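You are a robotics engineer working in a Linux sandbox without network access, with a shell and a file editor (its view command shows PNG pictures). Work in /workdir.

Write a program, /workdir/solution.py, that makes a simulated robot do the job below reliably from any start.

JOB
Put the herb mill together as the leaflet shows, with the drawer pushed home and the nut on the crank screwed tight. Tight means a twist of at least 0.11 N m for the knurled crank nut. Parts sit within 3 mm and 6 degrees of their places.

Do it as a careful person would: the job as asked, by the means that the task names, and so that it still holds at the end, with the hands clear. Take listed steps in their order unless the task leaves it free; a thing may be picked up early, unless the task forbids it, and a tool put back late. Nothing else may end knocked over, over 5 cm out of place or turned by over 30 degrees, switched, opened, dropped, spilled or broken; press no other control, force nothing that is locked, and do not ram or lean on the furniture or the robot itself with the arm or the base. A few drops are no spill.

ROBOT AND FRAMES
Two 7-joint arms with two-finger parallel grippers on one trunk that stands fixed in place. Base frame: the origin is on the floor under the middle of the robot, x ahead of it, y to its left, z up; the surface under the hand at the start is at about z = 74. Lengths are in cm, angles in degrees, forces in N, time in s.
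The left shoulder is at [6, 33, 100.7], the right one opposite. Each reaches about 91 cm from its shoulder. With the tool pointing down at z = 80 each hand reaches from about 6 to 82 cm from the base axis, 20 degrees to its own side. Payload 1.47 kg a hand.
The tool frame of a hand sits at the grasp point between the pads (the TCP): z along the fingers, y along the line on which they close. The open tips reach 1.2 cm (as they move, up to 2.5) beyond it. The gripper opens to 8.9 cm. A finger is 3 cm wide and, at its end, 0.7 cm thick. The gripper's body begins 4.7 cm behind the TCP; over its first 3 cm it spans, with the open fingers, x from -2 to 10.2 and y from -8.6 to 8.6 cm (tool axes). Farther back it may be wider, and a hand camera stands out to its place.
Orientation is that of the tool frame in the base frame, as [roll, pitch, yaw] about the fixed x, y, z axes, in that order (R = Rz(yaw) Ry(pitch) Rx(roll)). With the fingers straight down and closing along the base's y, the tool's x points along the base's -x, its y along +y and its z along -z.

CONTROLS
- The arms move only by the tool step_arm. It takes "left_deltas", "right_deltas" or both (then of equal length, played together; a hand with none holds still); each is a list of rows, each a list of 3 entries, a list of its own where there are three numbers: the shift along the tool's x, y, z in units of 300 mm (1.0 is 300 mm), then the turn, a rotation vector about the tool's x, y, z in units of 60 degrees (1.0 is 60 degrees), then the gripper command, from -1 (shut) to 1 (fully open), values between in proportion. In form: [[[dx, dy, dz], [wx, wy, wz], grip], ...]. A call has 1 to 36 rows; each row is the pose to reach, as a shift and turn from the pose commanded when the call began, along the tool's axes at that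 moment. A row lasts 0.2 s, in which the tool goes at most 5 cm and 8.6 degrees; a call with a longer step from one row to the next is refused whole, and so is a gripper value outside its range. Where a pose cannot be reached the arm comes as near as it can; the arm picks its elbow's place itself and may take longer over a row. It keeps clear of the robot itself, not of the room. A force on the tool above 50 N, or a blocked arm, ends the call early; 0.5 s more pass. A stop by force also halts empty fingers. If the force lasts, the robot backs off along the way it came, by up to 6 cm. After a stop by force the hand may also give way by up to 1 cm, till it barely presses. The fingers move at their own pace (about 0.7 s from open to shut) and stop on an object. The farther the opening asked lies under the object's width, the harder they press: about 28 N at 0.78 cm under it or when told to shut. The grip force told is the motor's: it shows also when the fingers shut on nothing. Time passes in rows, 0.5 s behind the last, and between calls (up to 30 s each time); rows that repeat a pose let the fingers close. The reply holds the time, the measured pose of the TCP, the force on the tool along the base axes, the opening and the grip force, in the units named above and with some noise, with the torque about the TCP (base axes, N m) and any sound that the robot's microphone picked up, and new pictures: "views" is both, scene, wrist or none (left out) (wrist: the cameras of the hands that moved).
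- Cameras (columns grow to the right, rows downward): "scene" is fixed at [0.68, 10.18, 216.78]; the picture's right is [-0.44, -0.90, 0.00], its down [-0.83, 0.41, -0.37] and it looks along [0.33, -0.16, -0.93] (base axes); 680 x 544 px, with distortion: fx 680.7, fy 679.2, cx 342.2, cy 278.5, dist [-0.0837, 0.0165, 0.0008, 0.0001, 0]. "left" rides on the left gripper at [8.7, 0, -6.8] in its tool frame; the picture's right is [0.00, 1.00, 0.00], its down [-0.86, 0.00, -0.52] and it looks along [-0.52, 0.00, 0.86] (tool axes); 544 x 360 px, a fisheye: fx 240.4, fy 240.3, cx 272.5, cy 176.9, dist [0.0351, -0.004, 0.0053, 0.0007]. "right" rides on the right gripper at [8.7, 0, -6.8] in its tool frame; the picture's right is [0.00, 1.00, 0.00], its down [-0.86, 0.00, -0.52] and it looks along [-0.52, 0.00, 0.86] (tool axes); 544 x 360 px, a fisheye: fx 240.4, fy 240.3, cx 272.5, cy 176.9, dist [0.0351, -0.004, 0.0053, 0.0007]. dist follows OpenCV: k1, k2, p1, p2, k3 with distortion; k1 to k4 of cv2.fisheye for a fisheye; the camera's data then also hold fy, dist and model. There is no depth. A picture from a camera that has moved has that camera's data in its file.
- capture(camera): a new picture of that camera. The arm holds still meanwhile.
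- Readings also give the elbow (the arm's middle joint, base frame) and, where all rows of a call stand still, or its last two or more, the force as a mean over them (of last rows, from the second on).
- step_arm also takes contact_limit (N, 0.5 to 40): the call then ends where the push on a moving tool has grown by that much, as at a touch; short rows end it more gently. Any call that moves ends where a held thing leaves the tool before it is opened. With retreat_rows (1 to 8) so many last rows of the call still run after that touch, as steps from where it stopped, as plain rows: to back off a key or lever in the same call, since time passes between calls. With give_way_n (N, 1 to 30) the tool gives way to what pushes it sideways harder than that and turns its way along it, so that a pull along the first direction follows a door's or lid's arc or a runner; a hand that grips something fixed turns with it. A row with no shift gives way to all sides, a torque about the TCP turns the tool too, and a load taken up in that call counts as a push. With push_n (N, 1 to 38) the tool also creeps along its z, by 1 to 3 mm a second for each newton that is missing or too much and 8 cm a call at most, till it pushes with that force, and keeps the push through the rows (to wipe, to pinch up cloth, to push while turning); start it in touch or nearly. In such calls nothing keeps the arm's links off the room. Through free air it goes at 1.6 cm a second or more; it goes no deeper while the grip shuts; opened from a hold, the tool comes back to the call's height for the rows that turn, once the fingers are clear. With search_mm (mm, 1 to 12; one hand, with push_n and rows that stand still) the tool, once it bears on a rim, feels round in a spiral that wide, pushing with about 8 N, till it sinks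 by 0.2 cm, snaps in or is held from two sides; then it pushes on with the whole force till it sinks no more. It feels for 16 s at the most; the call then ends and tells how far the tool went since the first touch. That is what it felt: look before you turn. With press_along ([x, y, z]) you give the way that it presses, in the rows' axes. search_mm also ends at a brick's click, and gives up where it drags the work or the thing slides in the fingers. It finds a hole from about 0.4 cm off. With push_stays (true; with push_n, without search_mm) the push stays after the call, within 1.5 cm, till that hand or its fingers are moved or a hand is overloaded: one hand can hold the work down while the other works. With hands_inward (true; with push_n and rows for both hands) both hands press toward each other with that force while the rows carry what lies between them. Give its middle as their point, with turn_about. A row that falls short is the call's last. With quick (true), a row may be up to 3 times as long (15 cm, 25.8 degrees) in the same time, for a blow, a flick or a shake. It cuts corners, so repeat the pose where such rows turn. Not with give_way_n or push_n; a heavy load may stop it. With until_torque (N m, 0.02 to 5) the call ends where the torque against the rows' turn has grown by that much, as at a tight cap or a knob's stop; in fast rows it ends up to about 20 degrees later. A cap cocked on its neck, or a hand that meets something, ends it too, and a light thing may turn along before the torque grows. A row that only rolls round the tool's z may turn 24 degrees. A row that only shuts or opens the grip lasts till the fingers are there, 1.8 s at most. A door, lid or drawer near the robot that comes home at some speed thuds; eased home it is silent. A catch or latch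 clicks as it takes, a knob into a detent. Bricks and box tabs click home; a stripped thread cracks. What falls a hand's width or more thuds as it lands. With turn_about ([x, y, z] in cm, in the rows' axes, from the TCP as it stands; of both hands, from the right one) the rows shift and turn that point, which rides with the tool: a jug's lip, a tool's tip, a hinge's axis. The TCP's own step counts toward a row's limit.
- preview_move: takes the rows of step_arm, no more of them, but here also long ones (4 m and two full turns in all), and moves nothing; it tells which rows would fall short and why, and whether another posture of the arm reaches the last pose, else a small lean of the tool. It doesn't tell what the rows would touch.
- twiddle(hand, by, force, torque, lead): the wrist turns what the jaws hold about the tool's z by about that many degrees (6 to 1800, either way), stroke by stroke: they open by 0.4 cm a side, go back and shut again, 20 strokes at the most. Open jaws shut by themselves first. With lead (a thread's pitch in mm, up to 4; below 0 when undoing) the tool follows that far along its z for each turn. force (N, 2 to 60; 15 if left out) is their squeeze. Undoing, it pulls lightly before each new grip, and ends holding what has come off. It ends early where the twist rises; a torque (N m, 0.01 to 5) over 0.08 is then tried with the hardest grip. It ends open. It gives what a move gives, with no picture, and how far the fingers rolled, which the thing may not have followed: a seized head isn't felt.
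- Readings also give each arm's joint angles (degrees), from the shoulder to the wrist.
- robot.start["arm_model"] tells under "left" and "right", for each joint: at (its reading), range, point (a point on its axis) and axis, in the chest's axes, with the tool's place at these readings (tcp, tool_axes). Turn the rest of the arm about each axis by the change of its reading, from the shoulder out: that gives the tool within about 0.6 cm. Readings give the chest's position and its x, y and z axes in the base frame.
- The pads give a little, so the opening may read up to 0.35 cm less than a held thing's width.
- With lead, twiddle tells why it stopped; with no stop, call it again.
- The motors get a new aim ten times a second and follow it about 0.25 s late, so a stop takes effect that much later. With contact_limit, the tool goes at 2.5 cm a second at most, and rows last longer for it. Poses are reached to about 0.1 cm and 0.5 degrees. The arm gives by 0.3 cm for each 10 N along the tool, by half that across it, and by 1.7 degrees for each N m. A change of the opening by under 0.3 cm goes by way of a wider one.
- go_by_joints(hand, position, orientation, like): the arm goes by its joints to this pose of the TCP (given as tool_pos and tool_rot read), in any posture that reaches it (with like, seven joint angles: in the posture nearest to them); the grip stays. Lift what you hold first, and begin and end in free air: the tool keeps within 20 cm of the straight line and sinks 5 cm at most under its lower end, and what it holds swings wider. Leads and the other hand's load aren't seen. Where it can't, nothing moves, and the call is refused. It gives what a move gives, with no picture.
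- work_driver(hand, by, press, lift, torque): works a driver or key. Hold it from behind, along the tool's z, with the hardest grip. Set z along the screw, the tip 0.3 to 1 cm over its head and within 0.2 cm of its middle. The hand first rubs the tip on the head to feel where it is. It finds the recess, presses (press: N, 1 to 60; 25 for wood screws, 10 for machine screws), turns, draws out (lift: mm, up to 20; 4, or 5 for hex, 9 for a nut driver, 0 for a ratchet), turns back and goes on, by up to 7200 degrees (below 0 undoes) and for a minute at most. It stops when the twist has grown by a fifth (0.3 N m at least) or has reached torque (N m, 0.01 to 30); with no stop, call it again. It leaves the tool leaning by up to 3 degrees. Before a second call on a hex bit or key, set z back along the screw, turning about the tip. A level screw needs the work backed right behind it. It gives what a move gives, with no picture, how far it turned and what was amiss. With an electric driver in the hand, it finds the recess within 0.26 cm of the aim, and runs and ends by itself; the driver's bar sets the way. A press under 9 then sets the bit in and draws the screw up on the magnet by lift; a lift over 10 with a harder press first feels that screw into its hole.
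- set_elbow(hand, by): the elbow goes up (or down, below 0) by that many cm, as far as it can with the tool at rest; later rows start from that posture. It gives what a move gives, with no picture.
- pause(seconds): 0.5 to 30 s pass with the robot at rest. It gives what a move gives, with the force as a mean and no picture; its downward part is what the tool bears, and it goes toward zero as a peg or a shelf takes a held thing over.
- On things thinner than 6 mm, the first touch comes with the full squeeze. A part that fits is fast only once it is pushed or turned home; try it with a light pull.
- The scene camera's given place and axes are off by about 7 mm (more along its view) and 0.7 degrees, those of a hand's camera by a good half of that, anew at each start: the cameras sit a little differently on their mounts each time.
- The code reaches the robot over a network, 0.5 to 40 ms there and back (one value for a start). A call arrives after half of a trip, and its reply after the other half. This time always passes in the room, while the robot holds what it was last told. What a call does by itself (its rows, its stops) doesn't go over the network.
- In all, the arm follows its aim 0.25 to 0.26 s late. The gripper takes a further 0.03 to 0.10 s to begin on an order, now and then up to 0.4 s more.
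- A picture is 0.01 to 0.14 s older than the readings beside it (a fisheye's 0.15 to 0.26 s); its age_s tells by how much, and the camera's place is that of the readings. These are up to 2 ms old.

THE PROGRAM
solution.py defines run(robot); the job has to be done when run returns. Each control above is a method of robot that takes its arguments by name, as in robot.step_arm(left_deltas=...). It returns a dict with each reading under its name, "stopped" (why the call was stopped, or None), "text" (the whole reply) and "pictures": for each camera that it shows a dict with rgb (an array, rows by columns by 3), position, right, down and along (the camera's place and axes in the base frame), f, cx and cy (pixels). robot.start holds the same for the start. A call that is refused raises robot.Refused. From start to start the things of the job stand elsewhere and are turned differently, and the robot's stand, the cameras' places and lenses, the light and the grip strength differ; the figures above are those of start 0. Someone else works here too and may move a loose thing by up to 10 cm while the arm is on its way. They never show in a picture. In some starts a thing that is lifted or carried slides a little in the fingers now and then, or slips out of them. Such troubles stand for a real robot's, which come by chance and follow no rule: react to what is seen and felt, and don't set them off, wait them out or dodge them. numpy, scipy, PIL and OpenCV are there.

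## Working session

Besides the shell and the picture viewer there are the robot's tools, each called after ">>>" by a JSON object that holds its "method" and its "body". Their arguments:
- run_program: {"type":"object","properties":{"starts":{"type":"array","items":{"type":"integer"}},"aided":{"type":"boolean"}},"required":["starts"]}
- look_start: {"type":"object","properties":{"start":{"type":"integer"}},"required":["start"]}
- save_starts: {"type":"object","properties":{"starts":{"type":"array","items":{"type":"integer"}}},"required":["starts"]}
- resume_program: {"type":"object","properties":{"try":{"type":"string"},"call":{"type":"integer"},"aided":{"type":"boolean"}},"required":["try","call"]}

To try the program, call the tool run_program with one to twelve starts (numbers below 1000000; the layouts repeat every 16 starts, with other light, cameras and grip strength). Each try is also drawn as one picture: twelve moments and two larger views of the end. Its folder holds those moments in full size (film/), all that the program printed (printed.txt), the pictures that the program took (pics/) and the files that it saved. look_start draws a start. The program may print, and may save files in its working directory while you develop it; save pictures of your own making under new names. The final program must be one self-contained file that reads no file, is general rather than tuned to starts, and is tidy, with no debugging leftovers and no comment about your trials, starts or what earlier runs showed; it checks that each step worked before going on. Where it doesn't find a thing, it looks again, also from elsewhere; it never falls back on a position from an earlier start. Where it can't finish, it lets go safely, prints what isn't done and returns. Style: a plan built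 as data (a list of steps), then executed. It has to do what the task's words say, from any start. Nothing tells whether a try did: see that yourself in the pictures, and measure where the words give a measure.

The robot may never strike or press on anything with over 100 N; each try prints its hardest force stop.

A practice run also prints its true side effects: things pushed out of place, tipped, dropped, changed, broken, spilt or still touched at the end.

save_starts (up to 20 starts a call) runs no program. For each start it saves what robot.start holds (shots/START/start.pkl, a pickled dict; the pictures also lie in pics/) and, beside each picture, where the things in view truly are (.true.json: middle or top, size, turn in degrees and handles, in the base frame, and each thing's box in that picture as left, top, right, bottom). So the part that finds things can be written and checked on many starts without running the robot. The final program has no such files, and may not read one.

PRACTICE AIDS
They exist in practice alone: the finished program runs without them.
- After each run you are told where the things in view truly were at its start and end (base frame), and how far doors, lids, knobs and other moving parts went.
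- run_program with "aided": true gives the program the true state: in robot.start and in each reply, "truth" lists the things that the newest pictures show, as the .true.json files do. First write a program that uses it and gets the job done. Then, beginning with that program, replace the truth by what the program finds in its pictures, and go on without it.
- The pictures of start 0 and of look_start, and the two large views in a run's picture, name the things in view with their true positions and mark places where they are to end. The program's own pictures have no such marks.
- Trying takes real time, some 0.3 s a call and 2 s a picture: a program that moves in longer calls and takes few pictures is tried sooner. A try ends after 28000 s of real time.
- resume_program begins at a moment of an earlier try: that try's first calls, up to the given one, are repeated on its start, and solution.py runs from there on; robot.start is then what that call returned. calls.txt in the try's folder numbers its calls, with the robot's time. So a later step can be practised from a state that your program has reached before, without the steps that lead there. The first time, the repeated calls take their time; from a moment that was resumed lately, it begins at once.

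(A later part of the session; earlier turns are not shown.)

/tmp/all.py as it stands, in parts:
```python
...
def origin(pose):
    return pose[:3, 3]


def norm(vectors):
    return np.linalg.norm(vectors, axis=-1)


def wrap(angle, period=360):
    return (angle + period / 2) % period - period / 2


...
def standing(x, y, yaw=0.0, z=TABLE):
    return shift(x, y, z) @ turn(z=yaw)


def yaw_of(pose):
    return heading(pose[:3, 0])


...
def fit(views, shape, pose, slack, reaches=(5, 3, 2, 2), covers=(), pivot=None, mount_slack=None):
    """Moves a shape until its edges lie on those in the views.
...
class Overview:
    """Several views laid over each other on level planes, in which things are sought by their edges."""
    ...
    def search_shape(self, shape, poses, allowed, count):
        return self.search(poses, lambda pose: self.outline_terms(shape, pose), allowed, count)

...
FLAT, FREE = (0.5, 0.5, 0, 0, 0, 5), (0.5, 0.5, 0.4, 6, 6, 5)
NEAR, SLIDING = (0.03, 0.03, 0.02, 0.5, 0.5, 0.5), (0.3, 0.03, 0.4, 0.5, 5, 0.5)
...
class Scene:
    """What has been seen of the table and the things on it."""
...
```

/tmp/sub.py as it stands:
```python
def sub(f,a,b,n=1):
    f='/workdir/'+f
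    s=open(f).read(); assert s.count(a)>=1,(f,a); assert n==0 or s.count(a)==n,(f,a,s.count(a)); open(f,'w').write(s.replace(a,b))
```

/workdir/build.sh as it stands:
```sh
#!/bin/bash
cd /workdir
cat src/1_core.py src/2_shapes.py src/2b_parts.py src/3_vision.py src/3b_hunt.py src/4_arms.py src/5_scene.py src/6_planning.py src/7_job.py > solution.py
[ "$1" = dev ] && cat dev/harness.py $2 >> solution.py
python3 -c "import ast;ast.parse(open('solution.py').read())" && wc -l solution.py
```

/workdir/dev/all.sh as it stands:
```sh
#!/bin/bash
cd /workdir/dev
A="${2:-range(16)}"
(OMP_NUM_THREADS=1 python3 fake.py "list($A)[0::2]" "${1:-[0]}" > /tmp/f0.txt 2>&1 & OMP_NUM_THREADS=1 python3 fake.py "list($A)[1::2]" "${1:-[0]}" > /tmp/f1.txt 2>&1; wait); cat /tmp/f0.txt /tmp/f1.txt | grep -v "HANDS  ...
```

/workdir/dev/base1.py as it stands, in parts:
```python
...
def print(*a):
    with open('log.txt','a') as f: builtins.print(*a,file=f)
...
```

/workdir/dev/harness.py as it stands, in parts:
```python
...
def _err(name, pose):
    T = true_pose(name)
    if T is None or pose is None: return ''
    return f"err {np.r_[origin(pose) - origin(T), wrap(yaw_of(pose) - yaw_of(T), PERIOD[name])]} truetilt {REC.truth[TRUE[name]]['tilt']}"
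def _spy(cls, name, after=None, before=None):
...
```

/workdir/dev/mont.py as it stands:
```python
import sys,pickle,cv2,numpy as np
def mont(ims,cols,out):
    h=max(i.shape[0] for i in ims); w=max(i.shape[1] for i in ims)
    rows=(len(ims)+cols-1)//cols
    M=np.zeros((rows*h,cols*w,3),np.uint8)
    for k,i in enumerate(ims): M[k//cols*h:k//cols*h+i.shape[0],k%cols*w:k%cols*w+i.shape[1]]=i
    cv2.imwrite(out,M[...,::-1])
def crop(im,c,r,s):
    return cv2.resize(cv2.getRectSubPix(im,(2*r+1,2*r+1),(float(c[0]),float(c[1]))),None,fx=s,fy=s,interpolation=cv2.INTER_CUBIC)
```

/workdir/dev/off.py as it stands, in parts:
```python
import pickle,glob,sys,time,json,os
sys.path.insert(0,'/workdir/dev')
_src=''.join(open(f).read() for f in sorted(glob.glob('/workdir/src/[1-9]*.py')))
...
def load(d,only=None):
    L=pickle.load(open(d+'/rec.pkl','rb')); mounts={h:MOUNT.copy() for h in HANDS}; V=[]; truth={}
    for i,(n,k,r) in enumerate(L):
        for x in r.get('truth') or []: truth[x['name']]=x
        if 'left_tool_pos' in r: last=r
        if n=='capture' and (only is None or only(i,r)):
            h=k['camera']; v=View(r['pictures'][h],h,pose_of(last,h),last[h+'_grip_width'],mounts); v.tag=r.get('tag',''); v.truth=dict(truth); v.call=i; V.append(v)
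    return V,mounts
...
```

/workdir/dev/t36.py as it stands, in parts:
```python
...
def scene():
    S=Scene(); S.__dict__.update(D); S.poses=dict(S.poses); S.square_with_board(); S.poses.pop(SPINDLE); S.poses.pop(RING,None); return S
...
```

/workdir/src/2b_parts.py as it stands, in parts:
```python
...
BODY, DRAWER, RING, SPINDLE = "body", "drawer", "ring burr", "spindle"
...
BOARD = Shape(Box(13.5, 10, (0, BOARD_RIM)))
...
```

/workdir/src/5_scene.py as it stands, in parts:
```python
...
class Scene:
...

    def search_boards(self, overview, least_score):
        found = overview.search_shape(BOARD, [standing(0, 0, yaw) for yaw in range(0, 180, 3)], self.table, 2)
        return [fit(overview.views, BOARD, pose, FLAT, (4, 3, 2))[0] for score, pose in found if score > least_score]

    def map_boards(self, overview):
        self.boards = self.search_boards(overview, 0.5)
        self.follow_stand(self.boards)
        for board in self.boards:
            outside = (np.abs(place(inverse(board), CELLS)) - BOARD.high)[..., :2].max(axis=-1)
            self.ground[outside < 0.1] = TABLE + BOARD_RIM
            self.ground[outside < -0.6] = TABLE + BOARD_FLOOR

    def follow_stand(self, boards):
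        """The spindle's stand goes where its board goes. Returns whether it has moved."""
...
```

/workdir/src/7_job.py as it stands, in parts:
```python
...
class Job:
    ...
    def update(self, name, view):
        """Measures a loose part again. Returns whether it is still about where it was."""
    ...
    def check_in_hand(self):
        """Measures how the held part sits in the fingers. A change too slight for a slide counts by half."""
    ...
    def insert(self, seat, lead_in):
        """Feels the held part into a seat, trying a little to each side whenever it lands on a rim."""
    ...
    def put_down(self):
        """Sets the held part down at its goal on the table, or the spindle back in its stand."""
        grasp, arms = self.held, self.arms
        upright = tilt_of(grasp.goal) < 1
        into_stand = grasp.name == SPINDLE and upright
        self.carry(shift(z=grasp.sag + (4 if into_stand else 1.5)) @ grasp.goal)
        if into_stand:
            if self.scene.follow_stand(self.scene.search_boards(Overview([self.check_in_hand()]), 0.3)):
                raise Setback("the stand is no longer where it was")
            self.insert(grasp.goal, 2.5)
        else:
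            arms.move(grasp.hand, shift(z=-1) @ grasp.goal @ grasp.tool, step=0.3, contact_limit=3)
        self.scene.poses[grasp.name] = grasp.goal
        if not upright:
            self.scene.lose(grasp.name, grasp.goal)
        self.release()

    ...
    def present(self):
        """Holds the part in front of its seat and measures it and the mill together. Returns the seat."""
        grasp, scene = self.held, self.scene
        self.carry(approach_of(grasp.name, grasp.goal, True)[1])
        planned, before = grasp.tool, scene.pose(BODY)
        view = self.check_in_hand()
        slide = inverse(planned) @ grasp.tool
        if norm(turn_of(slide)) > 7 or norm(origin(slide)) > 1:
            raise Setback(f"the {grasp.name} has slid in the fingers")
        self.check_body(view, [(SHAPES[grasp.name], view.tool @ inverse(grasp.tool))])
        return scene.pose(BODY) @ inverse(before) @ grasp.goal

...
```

```bash
cd /workdir && for s in 200; do echo "== $s"; awk '/has slid/{f=1} f' runs/031_start$s/log.txt | grep -v "genexpr\|listcomp\|go_b\|STEP survey\|STEP recover" | grep -v " found [^s]" | sed 's/  */ /g; s/(left hand): the push on the tool//; s/ truetilt/ tt/' | cut -c1-190 | awk '/check_in_hand/{n++; if(n>3) next} 1' | head -32; done; cat > dev/t38.py <<'E'
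from off import *
ims=[]
for d in sorted(glob.glob('/workdir/runs/031_*')):
    f=sorted(glob.glob(d+'/scene*.pkl'))[0]; D,m=pickle.load(open(f,'rb'))
    V,mounts=load(d,lambda i,r:'put_down/check_in_hand' in r.get('tag','')); mounts.update(m)
    S=Scene(); S.__dict__.update(D)
    for v in V:
        o=Overview([v]); F=o.search_shape(BOARD,[standing(0,0,y) for y in range(0,180,3)],S.table,3)
        print(d[-3:],v.call,v.truth['burr board']['centre'],v.truth['burr board']['yaw'],'at old:',round(fit([v],BOARD,S.stand_board,NEAR,(3,2))[1],2))
        for s,p in F:
            q,sup=fit([v],BOARD,p,FLAT,(4,3,2)); print('    ',round(float(s),2),round(sup,2),origin(q),round(yaw_of(q)-180,1))
E
cd dev; python t38.py
```

```text
== 200
[ 163 #108] set the spindle through the ring: the spindle has slid in the fingers
[ 163 #108] PUT spindle [68.79 34.4 75. ] 0
[ 169 #110] step unload/put_down/carry {'contact_limit': 4} l [67.81 34.33 91.33] F[-0.1, 0.8, -1.3] w1.22 []
[ 169 #111] measure check_in_hand spindle 0.61 [68.89 34.34 78.94] yaw 92.2 tilt 0.6 moved [0.07 0.01 0.01] err [-0.11 -0.06 -0.16 2.2 ] tt 0
[ 169 #111] measure check_in_hand spindle 0.62 [68.94 34.35 79.12] yaw 92.2 tilt 0.2 moved [0.12 0.02 0.19] err [-0.06 -0.05 0.02 2.19] tt 0
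[ 175 #115] step unload/put_down/insert {'contact_limit': 3} l [67.7 34.46 86.76] F[-0.5, 0.5, -1.5] w1.22 []
[ 175 #115] INSERTED spindle [ 0.06 0.04 -0.64]
[ 193 #130] found spindle 0.51 [68.91 34.56 80.8 ] tilt 0 err [ 0. 0.02 0.32 -4.87] tt 0
[ 193 #130] STEP mount spindle real 326
[ 217 #138] HUNT 3v r10 score 0.39 spindle 0.53 [68.91 34.55 80.47] tilt 0 err [ 0.01 0.07 -0.01 -1.07] tt 0
[ 217 #138] HUNT 3v r10 score 0.18 spindle 0.31 [68.98 35.46 80.51] tilt 9 err [ 0.15 1.93 0.11 -31.28] tt 0
[ 224 #140] measure update spindle 0.64 [68.86 34.56 74. ] yaw -93.1 tilt 0.3 moved [-0.05 -0.02 0.01] err [-0.04 0.06 -0. -1.06] tt 0
[ 227 #142] step mount/fetch/pick {'contact_limit': 5} l [68.77 34.65 84.96] F[0.4, 0.7, 0.7] w3.61 []
[ 231 #147] PICK spindle True left lean 0 twist -4 w 1.19 goal [42.6 10.32 81. ] [-15.7, 38.8, 19.4, 83.8, -14.2, 59.5, 4.2] err [ 0.02 0.05 -0.02 -0.7 ] tt 1
[ 236 #149] step mount/present/carry {'contact_limit': 4} l [42.67 10.29 96.03] F[-0.1, 0.0, -1.2] w1.19 []
[ 236 #150] measure check_in_hand spindle 0.60 [42.67 10.29 85.02] yaw -111.9 tilt 0.2 moved [-0.04 0.06 0.01] err [-0.03 -0.01 0.02 -0.86] tt 0
[ 236 #150] measure check_body body 0.72 [42.62 10.31 74. ] yaw -112.2 tilt 0.0 moved [ 0.02 -0.02 -0. ] err [ 0.02 0.01 0. -0.15] tt 0
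[ 242 #154] step mount/insert {'contact_limit': 3} l [42.71 10.34 92.04] F[-0.9, 0.1, -1.0] w1.19 ['stopped in row 12 (left hand): the force on the tool changed by as much as was asked']
[ 242 #154] INSERTED spindle [-0.04 0.12 0.02]
[ 245 #157] measure check_seat spindle 0.62 [42.53 10.39 81.22] yaw -117.8 tilt 1.4 moved [-0.15 0.08 0.22] err [-0.07 0.09 0.22 -6.85] tt 0
[ 249 #158] The herb mill is put together.
[ 249 #158] end 
195 88 [65.1, 28.5, 75.5] -102.0 at old: 0.86
     0.46 0.86 [65.06 28.52 74.  ] -102.4
     0.25 0.56 [60.9  25.83 74.  ] -12.4
     0.24 0.5 [65.79 31.84 74.  ] -102.4
196 92 [55.4, 22.6, 75.5] -79.0 at old: 0.04
     0.34 0.79 [55.4  22.66 74.  ] -78.9
     0.2 0.55 [52.63 18.57 74.  ] -169.0
     0.19 0.33 [56.94 15.75 74.  ] -81.3
196 95 [55.4, 22.6, 75.5] -79.0 at old: 0.06
     0.42 0.9 [55.35 22.6  74.  ] -78.9
     0.25 0.6 [52.58 18.51 74.  ] -168.9
     0.23 0.47 [56.72 15.59 74.  ] -79.0
197 279 [63.7, 42.0, 75.5] -109.0 at old: 0.04
198 143 [59.3, 26.0, 75.5] -92.0 at old: 0.8
     0.41 0.81 [59.28 25.91 74.  ] -91.8
     0.25 0.56 [55.67 22.53 74.  ] -1.8
     0.23 0.4 [59.37 29.01 74.  ] -91.7
200 111 [58.2, 42.0, 75.5] -101.0 at old: 0.08
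     0.3 0.74 [58.14 41.91 74.  ] -100.9
     0.19 0.51 [55.38 46.02 74.  ] -11.0
     0.18 0.49 [54.05 39.15 74.  ] -10.9
```

```bash
cd /workdir && cat > /tmp/ed.py <<'E'
import sys; sys.path.insert(0,'/workdir/dev')
from sub import sub
sub('src/5_scene.py','def search_boards(self, overview, least_score):','def search_boards(self, overview):')
sub('src/5_scene.py','''        return [fit(overview.views, BOARD, pose, FLAT, (4, 3, 2))[0] for score, pose in found if score > least_score]
''','''        fits = [(score, *fit(overview.views, BOARD, pose, FLAT, (4, 3, 2))) for score, pose in found]
        return [pose for score, pose, support in fits if score > 0.5 or (score > 0.2 and support > 0.67)]
''')
sub('src/5_scene.py','self.search_boards(overview, 0.5)','self.search_boards(overview)')
sub('src/7_job.py','''            if self.scene.follow_stand(self.scene.search_boards(Overview([self.check_in_hand()]), 0.3)):
''','''            view = self.check_in_hand()
            if self.scene.follow_stand(self.scene.search_boards(Overview([view]))):
''')
E
python /tmp/ed.py && ./build.sh && cat > dev/t39.py <<'E'
from off import *
# the stand must not be thought moved when it is not: single close views over the stand in earlier runs
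n=bad=0
for d in sorted(glob.glob('/workdir/runs/02[0-7]_*')+glob.glob('/workdir/runs/031_*')):
    if not os.path.exists(d+'/meas.pkl'): continue
    M=[m for m in pickle.load(open(d+'/meas.pkl','rb')) if m[2]==SPINDLE and m[1] in('update','check_in_hand')]
    if not M: continue
    calls={m[0] for m in M}
    V,mounts=load(d,lambda i,r:i in calls and ('pick' in r.get('tag','') or 'put_down' in r.get('tag',''))); mounts.update(M[0][8])
    for v in V:
        t=v.truth.get('burr board')
        if not t: continue
        S=Scene(); B=[b for b in S.search_boards(Overview([v])) if norm(origin(b)[:2]-t['centre'][:2])<22][:1]
        e=[(round(float(norm(origin(b)[:2]-t['centre'][:2])),2),round(float(wrap(yaw_of(b)-t['yaw'],180)),1)) for b in B]
        n+=1; print(d[-12:],v.call,v.tag[-28:],e)
E
cd dev; timeout 400 python t39.py | tail -70; ls /tmp/scenes0.pkl /tmp/cal.pkl
```

```text
2220 solution.py
/tmp/cal.pkl
/tmp/scenes0.pkl
Traceback (most recent call last):
  File "/workdir/dev/t39.py", line 9, in <module>
    V,mounts=load(d,lambda i,r:i in calls and ('pick' in r.get('tag','') or 'put_down' in r.get('tag',''))); mounts.update(M[0][8])
             ~~~~^^^^^^^^^^^^^^^^^^^^^^^^^^^^^^^^^^^^^^^^^^^^^^^^^^^^^^^^^^^^^^^^^^^^^^^^^^^^^^^^^^^^^^^^^^
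  File "/workdir/dev/off.py", line 16, in load
    L=pickle.load(open(d+'/rec.pkl','rb')); mounts={h:MOUNT.copy() for h in HANDS}; V=[]; truth={}
                  ~~~~^^^^^^^^^^^^^^^^^^^
FileNotFoundError: [Errno 2] No such file or directory: '/workdir/runs/020_start113/rec.pkl'
```

```bash
cd /workdir/dev && sed -i "s#if not os.path.exists(d+'/meas.pkl')#if not os.path.exists(d+'/rec.pkl')#" t39.py && timeout 400 python t39.py | tail -70; df -h /workdir | tail -1
```

```text
020_start115 98 fetch/pick/shoot []
020_start121 121 fetch/pick/shoot [(0.08, 0.2)]
021_start124 99 fetch/pick/shoot [(0.02, -0.5)]
021_start125 148 fetch/pick/shoot [(0.08, 0.4)]
021_start128 124 fetch/pick/shoot [(0.1, 0.1)]
021_start130 138 fetch/pick/shoot [(0.06, -0.1)]
021_start133 126 fetch/pick/shoot [(0.03, -0.3)]
022_start162 139 fetch/pick/shoot [(0.05, -0.1)]
022_start168 101 fetch/pick/shoot [(0.1, -0.1)]
024_start177 128 fetch/pick/shoot [(0.03, 0.1)]
025_start169 124 fetch/pick/shoot [(0.1, 0.3)]
025_start176 127 fetch/pick/shoot [(0.15, -0.0)]
027_start177 150 fetch/pick/shoot [(0.13, 0.0)]
027_start186 130 fetch/pick/shoot [(0.03, 0.4)]
027_start188 116 fetch/pick/shoot [(0.04, -0.5)]
031_start195 74 fetch/pick/shoot [(0.11, -0.5)]
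031_start195 88 put_down/check_in_hand/shoot [(0.04, -0.4)]
031_start195 112 fetch/pick/shoot [(0.02, -0.4)]
031_start196 74 fetch/pick/shoot [(0.11, -0.1)]
031_start196 92 put_down/check_in_hand/shoot [(0.06, 0.1)]
031_start196 95 put_down/check_in_hand/shoot [(0.05, 0.1)]
031_start196 120 fetch/pick/shoot [(0.08, 0.2)]
031_start197 133 fetch/pick/shoot [(0.14, -0.3)]
031_start197 184 fetch/pick/shoot []
031_start197 279 put_down/check_in_hand/shoot []
031_start197 326 fetch/pick/shoot [(0.11, -0.0)]
031_start198 127 fetch/pick/shoot [(0.03, 0.2)]
031_start198 143 put_down/check_in_hand/shoot [(0.09, 0.2)]
031_start198 166 fetch/pick/shoot [(0.12, 0.1)]
031_start200 94 fetch/pick/shoot [(0.1, -0.2)]
031_start200 111 put_down/check_in_hand/shoot [(0.11, 0.1)]
031_start200 140 fetch/pick/shoot [(0.1, 0.2)]
/dev/vda        252G  4.0G   78G   5% /
```

```bash
cd /workdir/dev && sed -n 60,200p fake.py | grep -n "check_in_hand\|shoot\|Job\.\|Scene\." | cut -c1-200; time timeout 500 ./all.sh "[0]" | tail -40
```

```text
135:Scene.suspects=lambda s,name,v:[place(F.P[name],SHAPES[name].middle)+(2,2,0)]
136:Scene.hunt=hunt; Scene.measure=measure; Scene.map_table=map_table; Scene.find_parts=find_parts; Scene.search_body=lambda s,v:F.P[BODY].copy(); Scene.best_turn=lambda s,n,v,p,c:p
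L0 s0 t=581 calls=231 pics=57 cpu=8 err=0.07 crank=4 site=(47,0) sep=1 pushR10 dra~L draL rinR spiL hopR covR craR nutR
L2 s0 t=570 calls=235 pics=58 cpu=8 err=0.07 crank=4 site=(51,5) sep=1 cra~L pushL9 dra~L draR rinL spiL hopR covR craL nutR
L4 s0 t=517 calls=217 pics=51 cpu=7 err=0.07 crank=4 site=(59,-4) sep=2 rin~R dra~R8 draL rinL spiL hopR covR craR nutR
L6 s0 t=533 calls=220 pics=53 cpu=6 err=0.07 crank=3 site=(54,-3) sep=2 dra~L draR rin~L16 rinL spiL hopL covR craR nutR
L8 s0 t=529 calls=220 pics=51 cpu=6 err=0.07 crank=4 site=(43,10) sep=1 dra~L draR rinL spiL hopL covR craL nut~R16 nutR
L10 s0 t=552 calls=226 pics=57 cpu=8 err=0.07 crank=4 site=(51,9) sep=1 hop~L pushL9 draL rinL spiL hopR covR craR nutR
L12 s0 t=534 calls=223 pics=52 cpu=7 err=0.07 crank=4 site=(45,-0) sep=1 draL rin~L8 rinL spiL hopR covR cra~R craR nutR
L14 s0 t=633 calls=263 pics=65 cpu=10 err=0.07 crank=4 site=(51,10) sep=1 dra~L cra~L pushL19 draL rin~L16 rinL spiL hopR cov~R16 covR craR nutR
L1 s0 t=640 calls=257 pics=63 cpu=9 err=0.07 crank=4 site=(57,0) sep=2 pushR12 draL rin~L24 rinL spiL hopR cov~R8 covR cra~R16 craL nutR
L3 s0 t=509 calls=216 pics=51 cpu=7 err=0.07 crank=4 site=(58,-1) sep=2 hop~R draL rinL spiL hopL covR cra~L8 craR nutR
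L5 s0 t=575 calls=235 pics=58 cpu=8 err=0.07 crank=4 site=(51,9) sep=1 pushL10 draL rin~L8 rinL spiL hopR cov~L8 covR craL nutR
L7 s0 t=642 calls=267 pics=63 cpu=10 err=0.07 crank=4 site=(53,7) sep=1 rin~L cra~L pushL21 draL rinL spiL hopR cov~L24 covR craR nut~R8 nutR
L9 s0 t=554 calls=228 pics=57 cpu=8 err=0.07 crank=4 site=(57,-1) sep=2 rin~R pushR9 draL rinL spiL hopR covR craR nutR
L11 s0 t=565 calls=233 pics=60 cpu=8 err=0.07 crank=4 site=(55,-4) sep=2 pushR12 draL rin~L16 rinL spiL hopR covR cra~R craR nutR
L13 s0 t=603 calls=244 pics=62 cpu=9 err=0.07 crank=4 site=(55,3) sep=2 cra~L pushL18 draL rin~L8 rinL spiL hop~R24 hopR covR craL nutR
L15 s0 t=546 calls=219 pics=55 cpu=6 err=0.07 crank=4 site=(47,13) sep=1 pushL9 draL rinL spiL hopR covR craR nutR
real	1m4.839s
user	2m1.561s
sys	0m1.793s
```

```bash
cd /workdir && ./build.sh && awk 'length>120' solution.py | wc -l && (python -m pyflakes solution.py 2>&1 | head -3); diff solution_batch029.py.bak solution.py; grep -c "truth\|DEV HARNESS" solution.py; md5sum solution.py; cp solution.py solution_batch032.py.bak
```

```text
2220 solution.py
0
python3.13: No module named pyflakes
283a284
>     slide is how far it can slide down through the fingers before they close on a thinner end.
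291a293
>     slide: float = 0
308c310
<                   (turn(x=95.7),), lean=70),
---
>                   (turn(x=95.7),), lean=70, slide=2.5),
924c926
<         self.stand = None
---
>         self.stand = self.stand_board = None
986c988
<     def map_boards(self, overview):
---
>     def search_boards(self, overview):
988c990,995
<         self.boards = [fit(overview.views, BOARD, pose, FLAT, (4, 3, 2))[0] for score, pose in found if score > 0.5]
---
>         fits = [(score, *fit(overview.views, BOARD, pose, FLAT, (4, 3, 2))) for score, pose in found]
>         return [pose for score, pose, support in fits if score > 0.5 or (score > 0.2 and support > 0.67)]
> 
>     def map_boards(self, overview):
>         self.boards = self.search_boards(overview)
>         self.follow_stand(self.boards)
993a1001,1012
>     def follow_stand(self, boards):
>         """The spindle's stand goes where its board goes. Returns whether it has moved."""
>         before = self.stand_board
>         near = [] if before is None else [board for board in boards if norm(origin(board) - origin(before)) < 22]
>         for board in near[:1]:
>             board = board @ turn(z=180 * round(wrap(yaw_of(before) - yaw_of(board)) / 180))
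>             stand = board @ inverse(before) @ self.stand
>             if norm(origin(stand) - origin(self.stand)) > 0.5:
>                 self.stand, self.stand_board = stand, board
>                 return True
>         return False
> 
1133,1134c1152,1153
<         board = min(self.boards, key=lambda pose: norm(origin(pose) - (x, y, z)), default=np.eye(4))
<         self.stand = self.poses[SPINDLE] = standing(x, y, yaw_of(board), z)
---
>         self.stand_board = min(self.boards, key=lambda pose: norm(origin(pose) - (x, y, z)), default=np.eye(4))
>         self.stand = self.poses[SPINDLE] = standing(x, y, yaw_of(self.stand_board), z)
1154c1173
< HOVER, TRAVEL_GAP, SHOVES = 5.0, 2.0, (5, 9)
---
> HOVER, TRAVEL_GAP, LAST_STRETCH, SHOVES = 5.0, 2.0, 1.5, (5, 9)
1222c1241
<     sag is how much lower than that the part may hang.
---
>     sag is how much lower than that the part may hang; setbacks counts what has gone wrong since it was taken.
1229a1249
>     setbacks: int = 0
1231a1252
>         """Points in the tool frame wherever the part is or may come to hang."""
1233c1254,1255
<         return np.vstack([skin, 2 * skin + (0, 0, self.sag / 2)]) if self.sag else skin
---
>         lower = 2 * skin + (0, 0, self.sag / 2) if self.sag else skin - PARTS[self.name].slide * self.tool[2, :3]
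>         return np.vstack([skin, lower])
1259c1281
<     return [goal @ shift(y=-DRAWER_RELEASE) if name == DRAWER else goal, entry, shift(z=1.5) @ entry]
---
>     return [goal @ shift(y=-DRAWER_RELEASE) if name == DRAWER else goal, entry, shift(z=LAST_STRETCH) @ entry]
1539a1562,1569
>     def carry(self, goal):
>         """Takes the held part to a pose. It may have slid down in the fingers, so the last stretch goes by touch."""
>         hand, tool = self.held.hand, goal @ self.held.tool
>         self.bring(hand, shift(z=LAST_STRETCH) @ tool)
>         if self.arms.move(hand, tool, step=0.5, hold=1, contact_limit=4):
>             self.arms.nudge(hand, 0.5 * UP, hold=1)
>         self.check_hold()
> 
1677a1708
>         least_support = 0.44 if name == SPINDLE else 0.5
1688c1719
<                 if norm(middle - point) < 3 and score > 0.15 and support > 0.5:
---
>                 if norm(middle - point) < 3 and score > 0.15 and support > least_support:
1766c1797
<         view = self.shoot(grasp.hand)
---
>         view, to_end = self.shoot(grasp.hand), PARTS[grasp.name].slide
1769c1800,1801
<         slides = product((0, 0.5, 1, 1.5), (0, 12, -12)) if kept_support < 0.6 else [(0, 0)]
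---
>         sags = np.arange(to_end if view.width < grasp.grip.width - 0.25 else 0, to_end + 1.6, 0.5)
>         slides = product(sags, (0, 12, -12)) if kept_support < 0.6 else [(0, 0)]
1778c1810
<         grasp.tool = inverse(seen) @ view.tool
---
>         grasp.tool, grasp.grip = inverse(seen) @ view.tool, replace(grasp.grip, width=view.width)
1813c1845
<         self.bring(grasp.hand, shift(z=grasp.sag + (4 if into_stand else 2.2)) @ grasp.goal @ grasp.tool)
---
>         self.carry(shift(z=grasp.sag + (4 if into_stand else 1.5)) @ grasp.goal)
1815c1847,1849
<             self.check_in_hand()
---
>             view = self.check_in_hand()
>             if self.scene.follow_stand(self.scene.search_boards(Overview([view]))):
>                 raise Setback("the stand is no longer where it was")
1859c1893
<         self.bring(grasp.hand, approach_of(grasp.name, grasp.goal, True)[1] @ grasp.tool)
---
>         self.carry(approach_of(grasp.name, grasp.goal, True)[1])
2117c2151,2153
<         spots = [(cost, goal) for cost, goal in spots if not (grasp.sag and grasp.name == SPINDLE and is_flat(goal))]
---
>         grasp.setbacks += 1
>         if grasp.name == SPINDLE and (grasp.sag or grasp.setbacks > 3):
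>             spots = [(cost, goal) for cost, goal in spots if not is_flat(goal)]
0
f49cb7732b3923e5001aefc527db1e51  solution.py
```

>>> {"method": "run_program", "body": {"starts": [202,203,204,205,206,213]}}

```text
start 202: the program ran to its end; ended at 644 s after 362 calls; force stops 0; side effects: none; picture: runs/032_start202/film.png
truly, at the start (base frame, cm): herb mill body middle [58.3, 15.9, 78.8], turned -4.0 degrees; powder drawer middle [60.6, 48.8, 77.0], turned 148.0 degrees; ring burr middle [60.2, 34.5, 75.9], turned -68.0 degrees; burr spindle middle [67.6, 33.7, 81.4], turned -88.0 degrees; brass hopper middle [61.8, 2.6, 76.8], turned 2.0 degrees; hopper cover middle [66.1, -7.5, 76.0], turned 25.0 degrees; mill crank middle [47.3, -34.5, 75.9], turned 157.0 degrees; knurled crank nut middle [36.1, -18.6, 74.9], turned -151.0 degrees; crank board middle [60.4, -17.1, 74.5], turned -88.0 degrees
truly, at the end (base frame, cm): herb mill body middle [52.2, 10.2, 78.8], turned -4.0 degrees; powder drawer middle [52.1, 7.9, 78.4], turned -4.0 degrees; ring burr middle [52.3, 10.2, 84.1], turned 175.0 degrees; brass hopper middle [52.2, 10.3, 87.0], turned -2.0 degrees; hopper cover middle [52.2, 10.2, 90.4], turned 23.0 degrees; mill crank middle [55.9, 10.2, 93.6], turned -1.0 degrees; knurled crank nut middle [52.2, 10.2, 93.6], turned -46.0 degrees; burr board middle [62.8, 41.6, 75.5], turned -88.0 degrees; crank board middle [60.4, -17.1, 74.5], turned -88.0 degrees
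slide the drawer into the body: the drawer slipped out of the fingers
The herb mill is put together.

start 203: the program ran to its end; ended at 688 s after 397 calls; force stops 0; side effects: none; picture: runs/032_start203/film.png
truly, at the start (base frame, cm): herb mill body middle [67.1, -8.1, 78.8], turned -110.0 degrees; powder drawer middle [56.5, 31.0, 77.0], turned -136.0 degrees; ring burr middle [48.7, 9.1, 75.7], turned 0.0 degrees; burr spindle middle [62.7, 17.2, 81.4], turned -82.0 degrees; brass hopper middle [40.2, -21.6, 76.8], turned -85.0 degrees; hopper cover middle [62.7, -38.1, 76.0], turned -6.0 degrees; mill crank middle [36.4, -30.8, 75.9], turned 7.0 degrees; knurled crank nut middle [56.2, -37.0, 75.7], turned -126.0 degrees; burr board middle [57.2, 24.6, 75.5], turned -83.0 degrees; crank board middle [62.7, -32.7, 74.5], turned -96.0 degrees
truly, at the end (base frame, cm): herb mill body middle [56.8, -4.1, 78.8], turned -111.0 degrees; powder drawer middle [54.7, -3.3, 78.4], turned -111.0 degrees; ring burr middle [56.9, -4.1, 84.1], turned 69.0 degrees; brass hopper middle [56.9, -4.1, 87.0], turned -60.0 degrees; hopper cover middle [56.9, -4.2, 90.4], turned 23.0 degrees; mill crank middle [55.8, -7.7, 93.6], turned -107.0 degrees; knurled crank nut middle [56.9, -4.1, 93.6], turned 138.0 degrees; crank board middle [62.7, -32.7, 74.5], turned -96.0 degrees; burr board middle [57.2, 24.6, 75.5], turned -83.0 degrees
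slide the drawer into the body: the drawer is no longer where it was
The herb mill is put together.

start 204: the program ran to its end; ended at 897 s after 517 calls; force stops 0; side effects: none; picture: runs/032_start204/film.png
truly, at the start (base frame, cm): herb mill body middle [45.0, -0.4, 78.8], turned -58.0 degrees; powder drawer middle [61.0, 34.2, 77.0], turned -155.0 degrees; ring burr middle [75.3, 12.8, 75.1], turned 1.0 degrees; burr spindle middle [63.3, 18.3, 81.4], turned -90.0 degrees; brass hopper middle [41.2, -16.1, 76.8], turned -106.0 degrees; hopper cover middle [66.8, -50.8, 75.2], turned -153.0 degrees; mill crank middle [64.9, -19.9, 76.7], turned 167.0 degrees; knurled crank nut middle [74.1, -40.4, 75.7], turned -44.0 degrees; burr board middle [58.8, 26.4, 75.5], turned -90.0 degrees; crank board middle [66.0, -31.2, 74.5], turned -93.0 degrees
truly, at the end (base frame, cm): herb mill body middle [45.0, -0.4, 78.8], turned -58.0 degrees; powder drawer middle [43.0, -1.7, 78.4], turned -58.0 degrees; ring burr middle [45.0, -0.4, 84.1], turned -58.0 degrees; brass hopper middle [45.0, -0.5, 87.0], turned -96.0 degrees; hopper cover middle [45.0, -0.5, 90.4], turned -119.0 degrees; mill crank middle [47.2, -3.4, 93.6], turned -54.0 degrees; knurled crank nut middle [45.0, -0.4, 93.6], turned 13.0 degrees; crank board middle [66.0, -31.2, 74.5], turned -93.0 degrees; burr board middle [58.8, 26.4, 75.5], turned -90.0 degrees
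seat the ring burr in the notches: the ring burr slipped out of the fingers
seat the ring burr in the notches: the ring burr slipped out of the fingers
put the hopper on: the hopper slipped out of the fingers
start the nut on its thread: the nut slipped out of the fingers
The herb mill is put together.

start 205: the program ran to its end; ended at 894 s after 567 calls; force stops 0; side effects: none; picture: runs/032_start205/film.png
truly, at the start (base frame, cm): herb mill body middle [71.4, 13.5, 78.8], turned -151.0 degrees; powder drawer middle [65.2, 53.8, 77.0], turned -105.0 degrees; ring burr middle [63.5, 33.0, 76.1], turned -42.0 degrees; burr spindle middle [73.5, 37.9, 81.4], turned -88.0 degrees; brass hopper middle [82.0, -17.6, 76.8], turned -78.0 degrees; hopper cover middle [67.2, -17.9, 76.0], turned -152.0 degrees; mill crank middle [52.0, 13.1, 75.9], turned 23.0 degrees; knurled crank nut middle [52.4, -9.3, 74.9], turned -27.0 degrees
truly, at the end (base frame, cm): herb mill body middle [56.5, 4.3, 78.8], turned -149.0 degrees; powder drawer middle [55.4, 6.4, 78.4], turned -149.0 degrees; ring burr middle [56.5, 4.4, 84.1], turned 30.0 degrees; brass hopper middle [56.5, 4.3, 87.0], turned -1.0 degrees; hopper cover middle [56.4, 4.3, 90.4], turned -113.0 degrees; mill crank middle [53.4, 2.2, 93.6], turned -145.0 degrees; knurled crank nut middle [56.5, 4.3, 93.6], turned -110.0 degrees; burr board middle [68.7, 45.7, 75.5], turned -88.0 degrees; crank board middle [68.3, -17.9, 74.5], turned -91.0 degrees
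seat the ring burr in the notches: the ring burr slipped out of the fingers
start the nut on its thread: the nut does not go in
The herb mill is put together.

start 206: the program ran to its end; ended at 785 s after 450 calls; force stops 0; side effects: none; picture: runs/032_start206/film.png
truly, at the start (base frame, cm): herb mill body middle [70.7, 15.4, 78.8], turned 68.0 degrees; powder drawer middle [51.4, 19.3, 76.2], turned 10.0 degrees; ring burr middle [80.2, 29.4, 75.1], turned -150.0 degrees; burr spindle middle [68.6, 33.2, 81.4], turned -90.0 degrees; brass hopper middle [59.9, -12.2, 77.6], turned -50.0 degrees; hopper cover middle [76.7, -23.2, 75.5], turned 166.0 degrees; mill crank middle [55.0, 6.1, 75.9], turned -24.0 degrees; knurled crank nut middle [56.6, -24.8, 75.7], turned -148.0 degrees; crank board middle [64.1, -20.8, 74.5], turned -95.0 degrees
truly, at the end (base frame, cm): herb mill body middle [52.4, 10.5, 78.8], turned 66.0 degrees; powder drawer middle [54.5, 9.5, 78.4], turned 66.0 degrees; ring burr middle [52.4, 10.5, 84.1], turned -115.0 degrees; brass hopper middle [52.4, 10.4, 87.0], turned -30.0 degrees; hopper cover middle [52.4, 10.5, 90.4], turned -145.0 degrees; mill crank middle [53.7, 13.9, 93.6], turned 69.0 degrees; knurled crank nut middle [52.3, 10.5, 93.6], turned 13.0 degrees; burr board middle [64.1, 41.2, 75.5], turned -90.0 degrees; crank board middle [64.1, -20.8, 74.5], turned -95.0 degrees
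slide the drawer into the body: the drawer is no longer where it was
put the cover on: the cover slipped out of the fingers
put the cover on: the cover slipped out of the fingers
The herb mill is put together.

start 213: the program ran to its end; ended at 683 s after 396 calls; force stops 0; side effects: none; picture: runs/032_start213/film.png
truly, at the start (base frame, cm): herb mill body middle [61.2, 14.9, 78.8], turned -101.0 degrees; powder drawer middle [69.6, 51.0, 77.0], turned -93.0 degrees; ring burr middle [74.4, 8.8, 75.1], turned 103.0 degrees; burr spindle middle [73.3, 35.3, 81.4], turned -93.0 degrees; brass hopper middle [68.4, -15.1, 77.6], turned -77.0 degrees; hopper cover middle [71.9, 0.5, 75.2], turned -5.0 degrees; mill crank middle [44.1, -0.6, 75.9], turned -5.0 degrees; knurled crank nut middle [71.1, -29.3, 75.7], turned -85.0 degrees; crank board middle [63.2, -18.6, 74.5], turned -87.0 degrees
truly, at the end (base frame, cm): herb mill body middle [51.9, 10.3, 78.8], turned -101.0 degrees; powder drawer middle [49.7, 10.7, 78.4], turned -101.0 degrees; ring burr middle [52.0, 10.4, 84.1], turned 80.0 degrees; brass hopper middle [52.0, 10.4, 87.0], turned -43.0 degrees; hopper cover middle [51.9, 10.3, 90.4], turned -13.0 degrees; mill crank middle [51.5, 6.6, 93.6], turned -96.0 degrees; knurled crank nut middle [52.0, 10.3, 93.6], turned -169.0 degrees; burr board middle [69.3, 43.5, 75.5], turned -93.0 degrees; crank board middle [63.2, -18.6, 74.5], turned -87.0 degrees
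put the crank on the square: the crank is no longer where it was
The herb mill is put together.
```

>>> {"method": "run_program", "body": {"starts": [207,208,209,210,214,217]}}

```text
start 207: the program ran to its end; ended at 588 s after 328 calls; force stops 0; side effects: none; picture: runs/033_start207/film.png
truly, at the start (base frame, cm): herb mill body middle [54.9, 19.8, 78.8], turned -165.0 degrees; powder drawer middle [59.7, 53.8, 77.0], turned 70.0 degrees; ring burr middle [68.8, 15.4, 75.1], turned -72.0 degrees; burr spindle middle [61.3, 40.3, 81.4], turned -100.0 degrees; brass hopper middle [39.9, -19.7, 76.8], turned 153.0 degrees; hopper cover middle [66.9, -24.4, 76.0], turned -12.0 degrees; mill crank middle [57.5, -18.6, 76.7], turned -36.0 degrees; knurled crank nut middle [60.4, 6.3, 74.9], turned -132.0 degrees; crank board middle [61.9, -13.2, 74.5], turned -100.0 degrees; burr board middle [58.3, 49.0, 75.5], turned -100.0 degrees
truly, at the end (base frame, cm): herb mill body middle [47.7, 14.1, 78.8], turned -167.0 degrees; powder drawer middle [47.2, 16.4, 78.4], turned -167.0 degrees; ring burr middle [47.6, 14.1, 84.1], turned -166.0 degrees; brass hopper middle [47.7, 14.1, 87.0], turned 166.0 degrees; hopper cover middle [47.7, 14.1, 90.4], turned 1.0 degrees; mill crank middle [44.1, 13.0, 93.6], turned -163.0 degrees; knurled crank nut middle [47.7, 14.1, 93.6], turned -2.0 degrees; burr board middle [58.3, 48.9, 75.5], turned -100.0 degrees; crank board middle [61.9, -13.2, 74.5], turned -100.0 degrees
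The herb mill is put together.

start 208: the program ran to its end; ended at 608 s after 356 calls; force stops 0; side effects: none; picture: runs/033_start208/film.png
truly, at the start (base frame, cm): herb mill body middle [58.1, -1.8, 78.8], turned 71.0 degrees; powder drawer middle [62.0, 29.5, 77.0], turned -90.0 degrees; ring burr middle [36.7, 8.2, 75.1], turned -85.0 degrees; burr spindle middle [66.6, 14.0, 81.4], turned -90.0 degrees; brass hopper middle [57.2, -15.6, 76.8], turned -14.0 degrees; hopper cover middle [45.7, -18.0, 75.2], turned 97.0 degrees; mill crank middle [40.4, -39.0, 75.9], turned 28.0 degrees; knurled crank nut middle [57.2, -32.8, 75.7], turned 138.0 degrees; crank board middle [61.1, -35.2, 74.5], turned -87.0 degrees; burr board middle [62.1, 22.0, 75.5], turned -90.0 degrees
truly, at the end (base frame, cm): herb mill body middle [48.6, 0.5, 78.8], turned 69.0 degrees; powder drawer middle [50.8, -0.3, 78.4], turned 69.0 degrees; ring burr middle [48.7, 0.5, 84.1], turned 68.0 degrees; brass hopper middle [48.7, 0.5, 87.0], turned 10.0 degrees; hopper cover middle [48.6, 0.5, 90.4], turned 122.0 degrees; mill crank middle [49.7, 4.0, 93.6], turned 73.0 degrees; knurled crank nut middle [48.6, 0.5, 93.6], turned -134.0 degrees; crank board middle [61.1, -35.2, 74.5], turned -87.0 degrees; burr board middle [62.1, 22.0, 75.5], turned -90.0 degrees; mill leaflet middle [88.4, -24.8, 87.3], turned -84.0 degrees
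The herb mill is put together.

start 209: the program ran to its end; ended at 695 s after 403 calls; force stops 0; side effects: none; picture: runs/033_start209/film.png
truly, at the start (base frame, cm): herb mill body middle [69.5, -0.9, 78.8], turned -131.0 degrees; powder drawer middle [64.7, 31.3, 77.0], turned -89.0 degrees; ring burr middle [76.4, 27.1, 75.8], turned -9.0 degrees; burr spindle middle [69.6, 15.9, 81.4], turned -89.0 degrees; brass hopper middle [53.6, -15.2, 76.8], turned -85.0 degrees; hopper cover middle [77.6, -32.1, 75.2], turned 82.0 degrees; mill crank middle [77.0, -20.9, 75.9], turned 91.0 degrees; knurled crank nut middle [72.1, -45.3, 75.7], turned 132.0 degrees; crank board middle [62.4, -36.0, 74.5], turned -83.0 degrees
truly, at the end (base frame, cm): herb mill body middle [58.6, -0.2, 78.8], turned -133.0 degrees; powder drawer middle [56.9, 1.3, 78.4], turned -133.0 degrees; ring burr middle [58.7, -0.2, 84.1], turned 46.0 degrees; brass hopper middle [58.6, -0.2, 87.0], turned -83.0 degrees; hopper cover middle [58.6, -0.3, 90.4], turned 38.0 degrees; mill crank middle [56.3, -3.1, 93.6], turned -129.0 degrees; knurled crank nut middle [58.7, -0.2, 93.6], turned 132.0 degrees; crank board middle [62.4, -36.0, 74.5], turned -83.0 degrees; burr board middle [64.9, 23.8, 75.5], turned -89.0 degrees
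start the nut on its thread: the fingers missed the nut
The herb mill is put together.

start 210: the program ran to its end; ended at 931 s after 494 calls; force stops 0; side effects: none; picture: runs/033_start210/film.png
truly, at the start (base frame, cm): herb mill body middle [60.5, 0.1, 78.8], turned 82.0 degrees; powder drawer middle [52.9, 37.5, 77.0], turned -84.0 degrees; ring burr middle [70.5, 20.3, 75.1], turned 121.0 degrees; burr spindle middle [59.1, 22.6, 81.4], turned -84.0 degrees; brass hopper middle [62.6, -31.9, 77.6], turned -40.0 degrees; hopper cover middle [69.1, -14.9, 75.2], turned 143.0 degrees; mill crank middle [48.2, 6.0, 75.9], turned 95.0 degrees; knurled crank nut middle [37.1, -31.1, 74.9], turned -117.0 degrees; burr board middle [53.8, 30.1, 75.5], turned -84.0 degrees; crank board middle [59.7, -34.4, 74.5], turned -90.0 degrees
truly, at the end (base frame, cm): herb mill body middle [51.6, 5.9, 78.8], turned 84.0 degrees; powder drawer middle [53.9, 5.7, 78.4], turned 84.0 degrees; ring burr middle [51.6, 5.9, 84.1], turned 85.0 degrees; brass hopper middle [51.7, 5.9, 87.0], turned -6.0 degrees; hopper cover middle [51.7, 5.9, 90.4], turned 157.0 degrees; mill crank middle [51.9, 9.6, 93.6], turned 86.0 degrees; knurled crank nut middle [51.7, 5.9, 93.6], turned 60.0 degrees; crank board middle [59.7, -34.4, 74.5], turned -90.0 degrees; burr board middle [53.8, 30.1, 75.5], turned -84.0 degrees
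slide the drawer into the body: the crank slipped out of the fingers
slide the drawer into the body: the crank slipped out of the fingers
slide the drawer into the body: the drawer slipped out of the fingers
slide the drawer into the body: the drawer slipped out of the fingers
put the cover on: the cover slipped out of the fingers
The herb mill is put together.

start 214: the program ran to its end; ended at 2901 s after 2341 calls; force stops 0; side effects: none; picture: runs/033_start214/film.png
truly, at the start (base frame, cm): herb mill body middle [53.5, -3.1, 78.8], turned 51.0 degrees; powder drawer middle [59.4, 33.5, 77.0], turned -92.0 degrees; ring burr middle [70.9, 22.3, 75.7], turned -69.0 degrees; burr spindle middle [63.5, 17.8, 81.4], turned -92.0 degrees; brass hopper middle [68.2, 5.1, 76.8], turned 71.0 degrees; hopper cover middle [62.8, -28.6, 76.0], turned 179.0 degrees; mill crank middle [43.9, -30.0, 75.9], turned -47.0 degrees; knurled crank nut middle [61.9, -37.0, 75.7], turned 74.0 degrees; crank board middle [60.8, -29.7, 74.5], turned -91.0 degrees; burr board middle [59.3, 26.0, 75.5], turned -92.0 degrees
truly, at the end (base frame, cm): herb mill body middle [53.5, -3.1, 78.8], turned 51.0 degrees; powder drawer middle [55.3, -4.5, 78.4], turned 51.0 degrees; ring burr middle [53.5, -3.1, 84.1], turned 56.0 degrees; burr spindle middle [53.5, -3.1, 87.5], turned -131.0 degrees; brass hopper middle [37.4, -9.5, 76.8], turned 133.0 degrees; hopper cover middle [62.8, -28.6, 76.0], turned 179.0 degrees; mill crank middle [43.9, -30.0, 75.9], turned -47.0 degrees; knurled crank nut middle [61.9, -37.0, 75.7], turned 74.0 degrees; crank board middle [60.8, -29.7, 74.5], turned -91.0 degrees; burr board middle [59.3, 26.0, 75.5],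 turned -92.0 degrees; mill leaflet middle [88.7, -26.5, 87.3], turned -99.0 degrees
seat the ring burr in the notches: the ring burr slipped out of the fingers
seat the ring burr in the notches: the fingers missed the ring burr
seat the ring burr in the notches: the ring burr is no longer where it was
seat the ring burr in the notches: the ring burr is no longer where it was
seat the ring burr in the notches: the ring burr is no longer where it was
seat the ring burr in the notches: the ring burr is no longer where it was
seat the ring burr in the notches: the ring burr is no longer where it was
seat the ring burr in the notches: the ring burr is no longer where it was
seat the ring burr in the notches: the ring burr is no longer where it was
seat the ring burr in the notches: the ring burr is no longer where it was
seat the ring burr in the notches: the ring burr is no longer where it was
seat the ring burr in the notches: the ring burr is no longer where it was
put the hopper on: the hopper does not go in
put the hopper on: the hopper slipped out of the fingers
put the hopper on: the hopper does not go in
put the hopper on: the hopper does not go in
put the hopper on: the hopper slipped out of the fingers
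put the hopper on: the hopper does not go in
put the hopper on: the hopper does not go in
put the hopper on: the hopper does not go in
put the hopper on: the hopper does not go in
put the hopper on: the hopper slipped out of the fingers
put the hopper on: the hopper does not go in
put the hopper on: the hopper does not go in
put the hopper on: the hopper does not go in
put the hopper on: the hopper does not go in
put the hopper on: the hopper does not go in
put the hopper on: the hopper does not go in
put the hopper on: the hopper does not go in
put the hopper on: the hopper slipped out of the fingers
put the hopper on: the hopper does not go in
put the hopper on: the hopper slipped out of the fingers
Not done: put the hopper on; put the cover on; put the crank on the square; start the nut on its thread; screw the nut tight; turn the crank to the side; check the finished mill

start 217: the program ran to its end; ended at 625 s after 345 calls; force stops 0; side effects: none; picture: runs/033_start217/film.png
truly, at the start (base frame, cm): herb mill body middle [65.8, -7.1, 78.8], turned -58.0 degrees; powder drawer middle [57.7, 32.3, 77.0], turned -152.0 degrees; ring burr middle [47.6, -6.1, 75.1], turned 21.0 degrees; burr spindle middle [64.5, 17.7, 81.4], turned -75.0 degrees; brass hopper middle [46.1, -52.1, 76.8], turned -20.0 degrees; hopper cover middle [67.0, -39.0, 76.0], turned -98.0 degrees; mill crank middle [61.2, -24.1, 76.7], turned 140.0 degrees; knurled crank nut middle [43.0, -26.8, 74.9], turned 20.0 degrees; burr board middle [58.1, 24.3, 75.5], turned -75.0 degrees; crank board middle [62.2, -32.5, 74.5], turned -90.0 degrees
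truly, at the end (base frame, cm): herb mill body middle [58.1, -2.2, 78.8], turned -60.0 degrees; powder drawer middle [56.1, -3.3, 78.4], turned -60.0 degrees; ring burr middle [58.0, -2.2, 84.1], turned 120.0 degrees; brass hopper middle [58.1, -2.2, 87.0], turned 55.0 degrees; hopper cover middle [58.1, -2.2, 90.4], turned -68.0 degrees; mill crank middle [60.1, -5.3, 93.6], turned -56.0 degrees; knurled crank nut middle [58.1, -2.2, 93.6], turned 44.0 degrees; crank board middle [62.2, -32.5, 74.5], turned -90.0 degrees; burr board middle [58.1, 24.3, 75.5], turned -75.0 degrees; mill leaflet middle [89.1, -27.9, 87.3], turned -84.0 degrees
slide the drawer into the body: the fingers missed the ring burr
The herb mill is put together.
```

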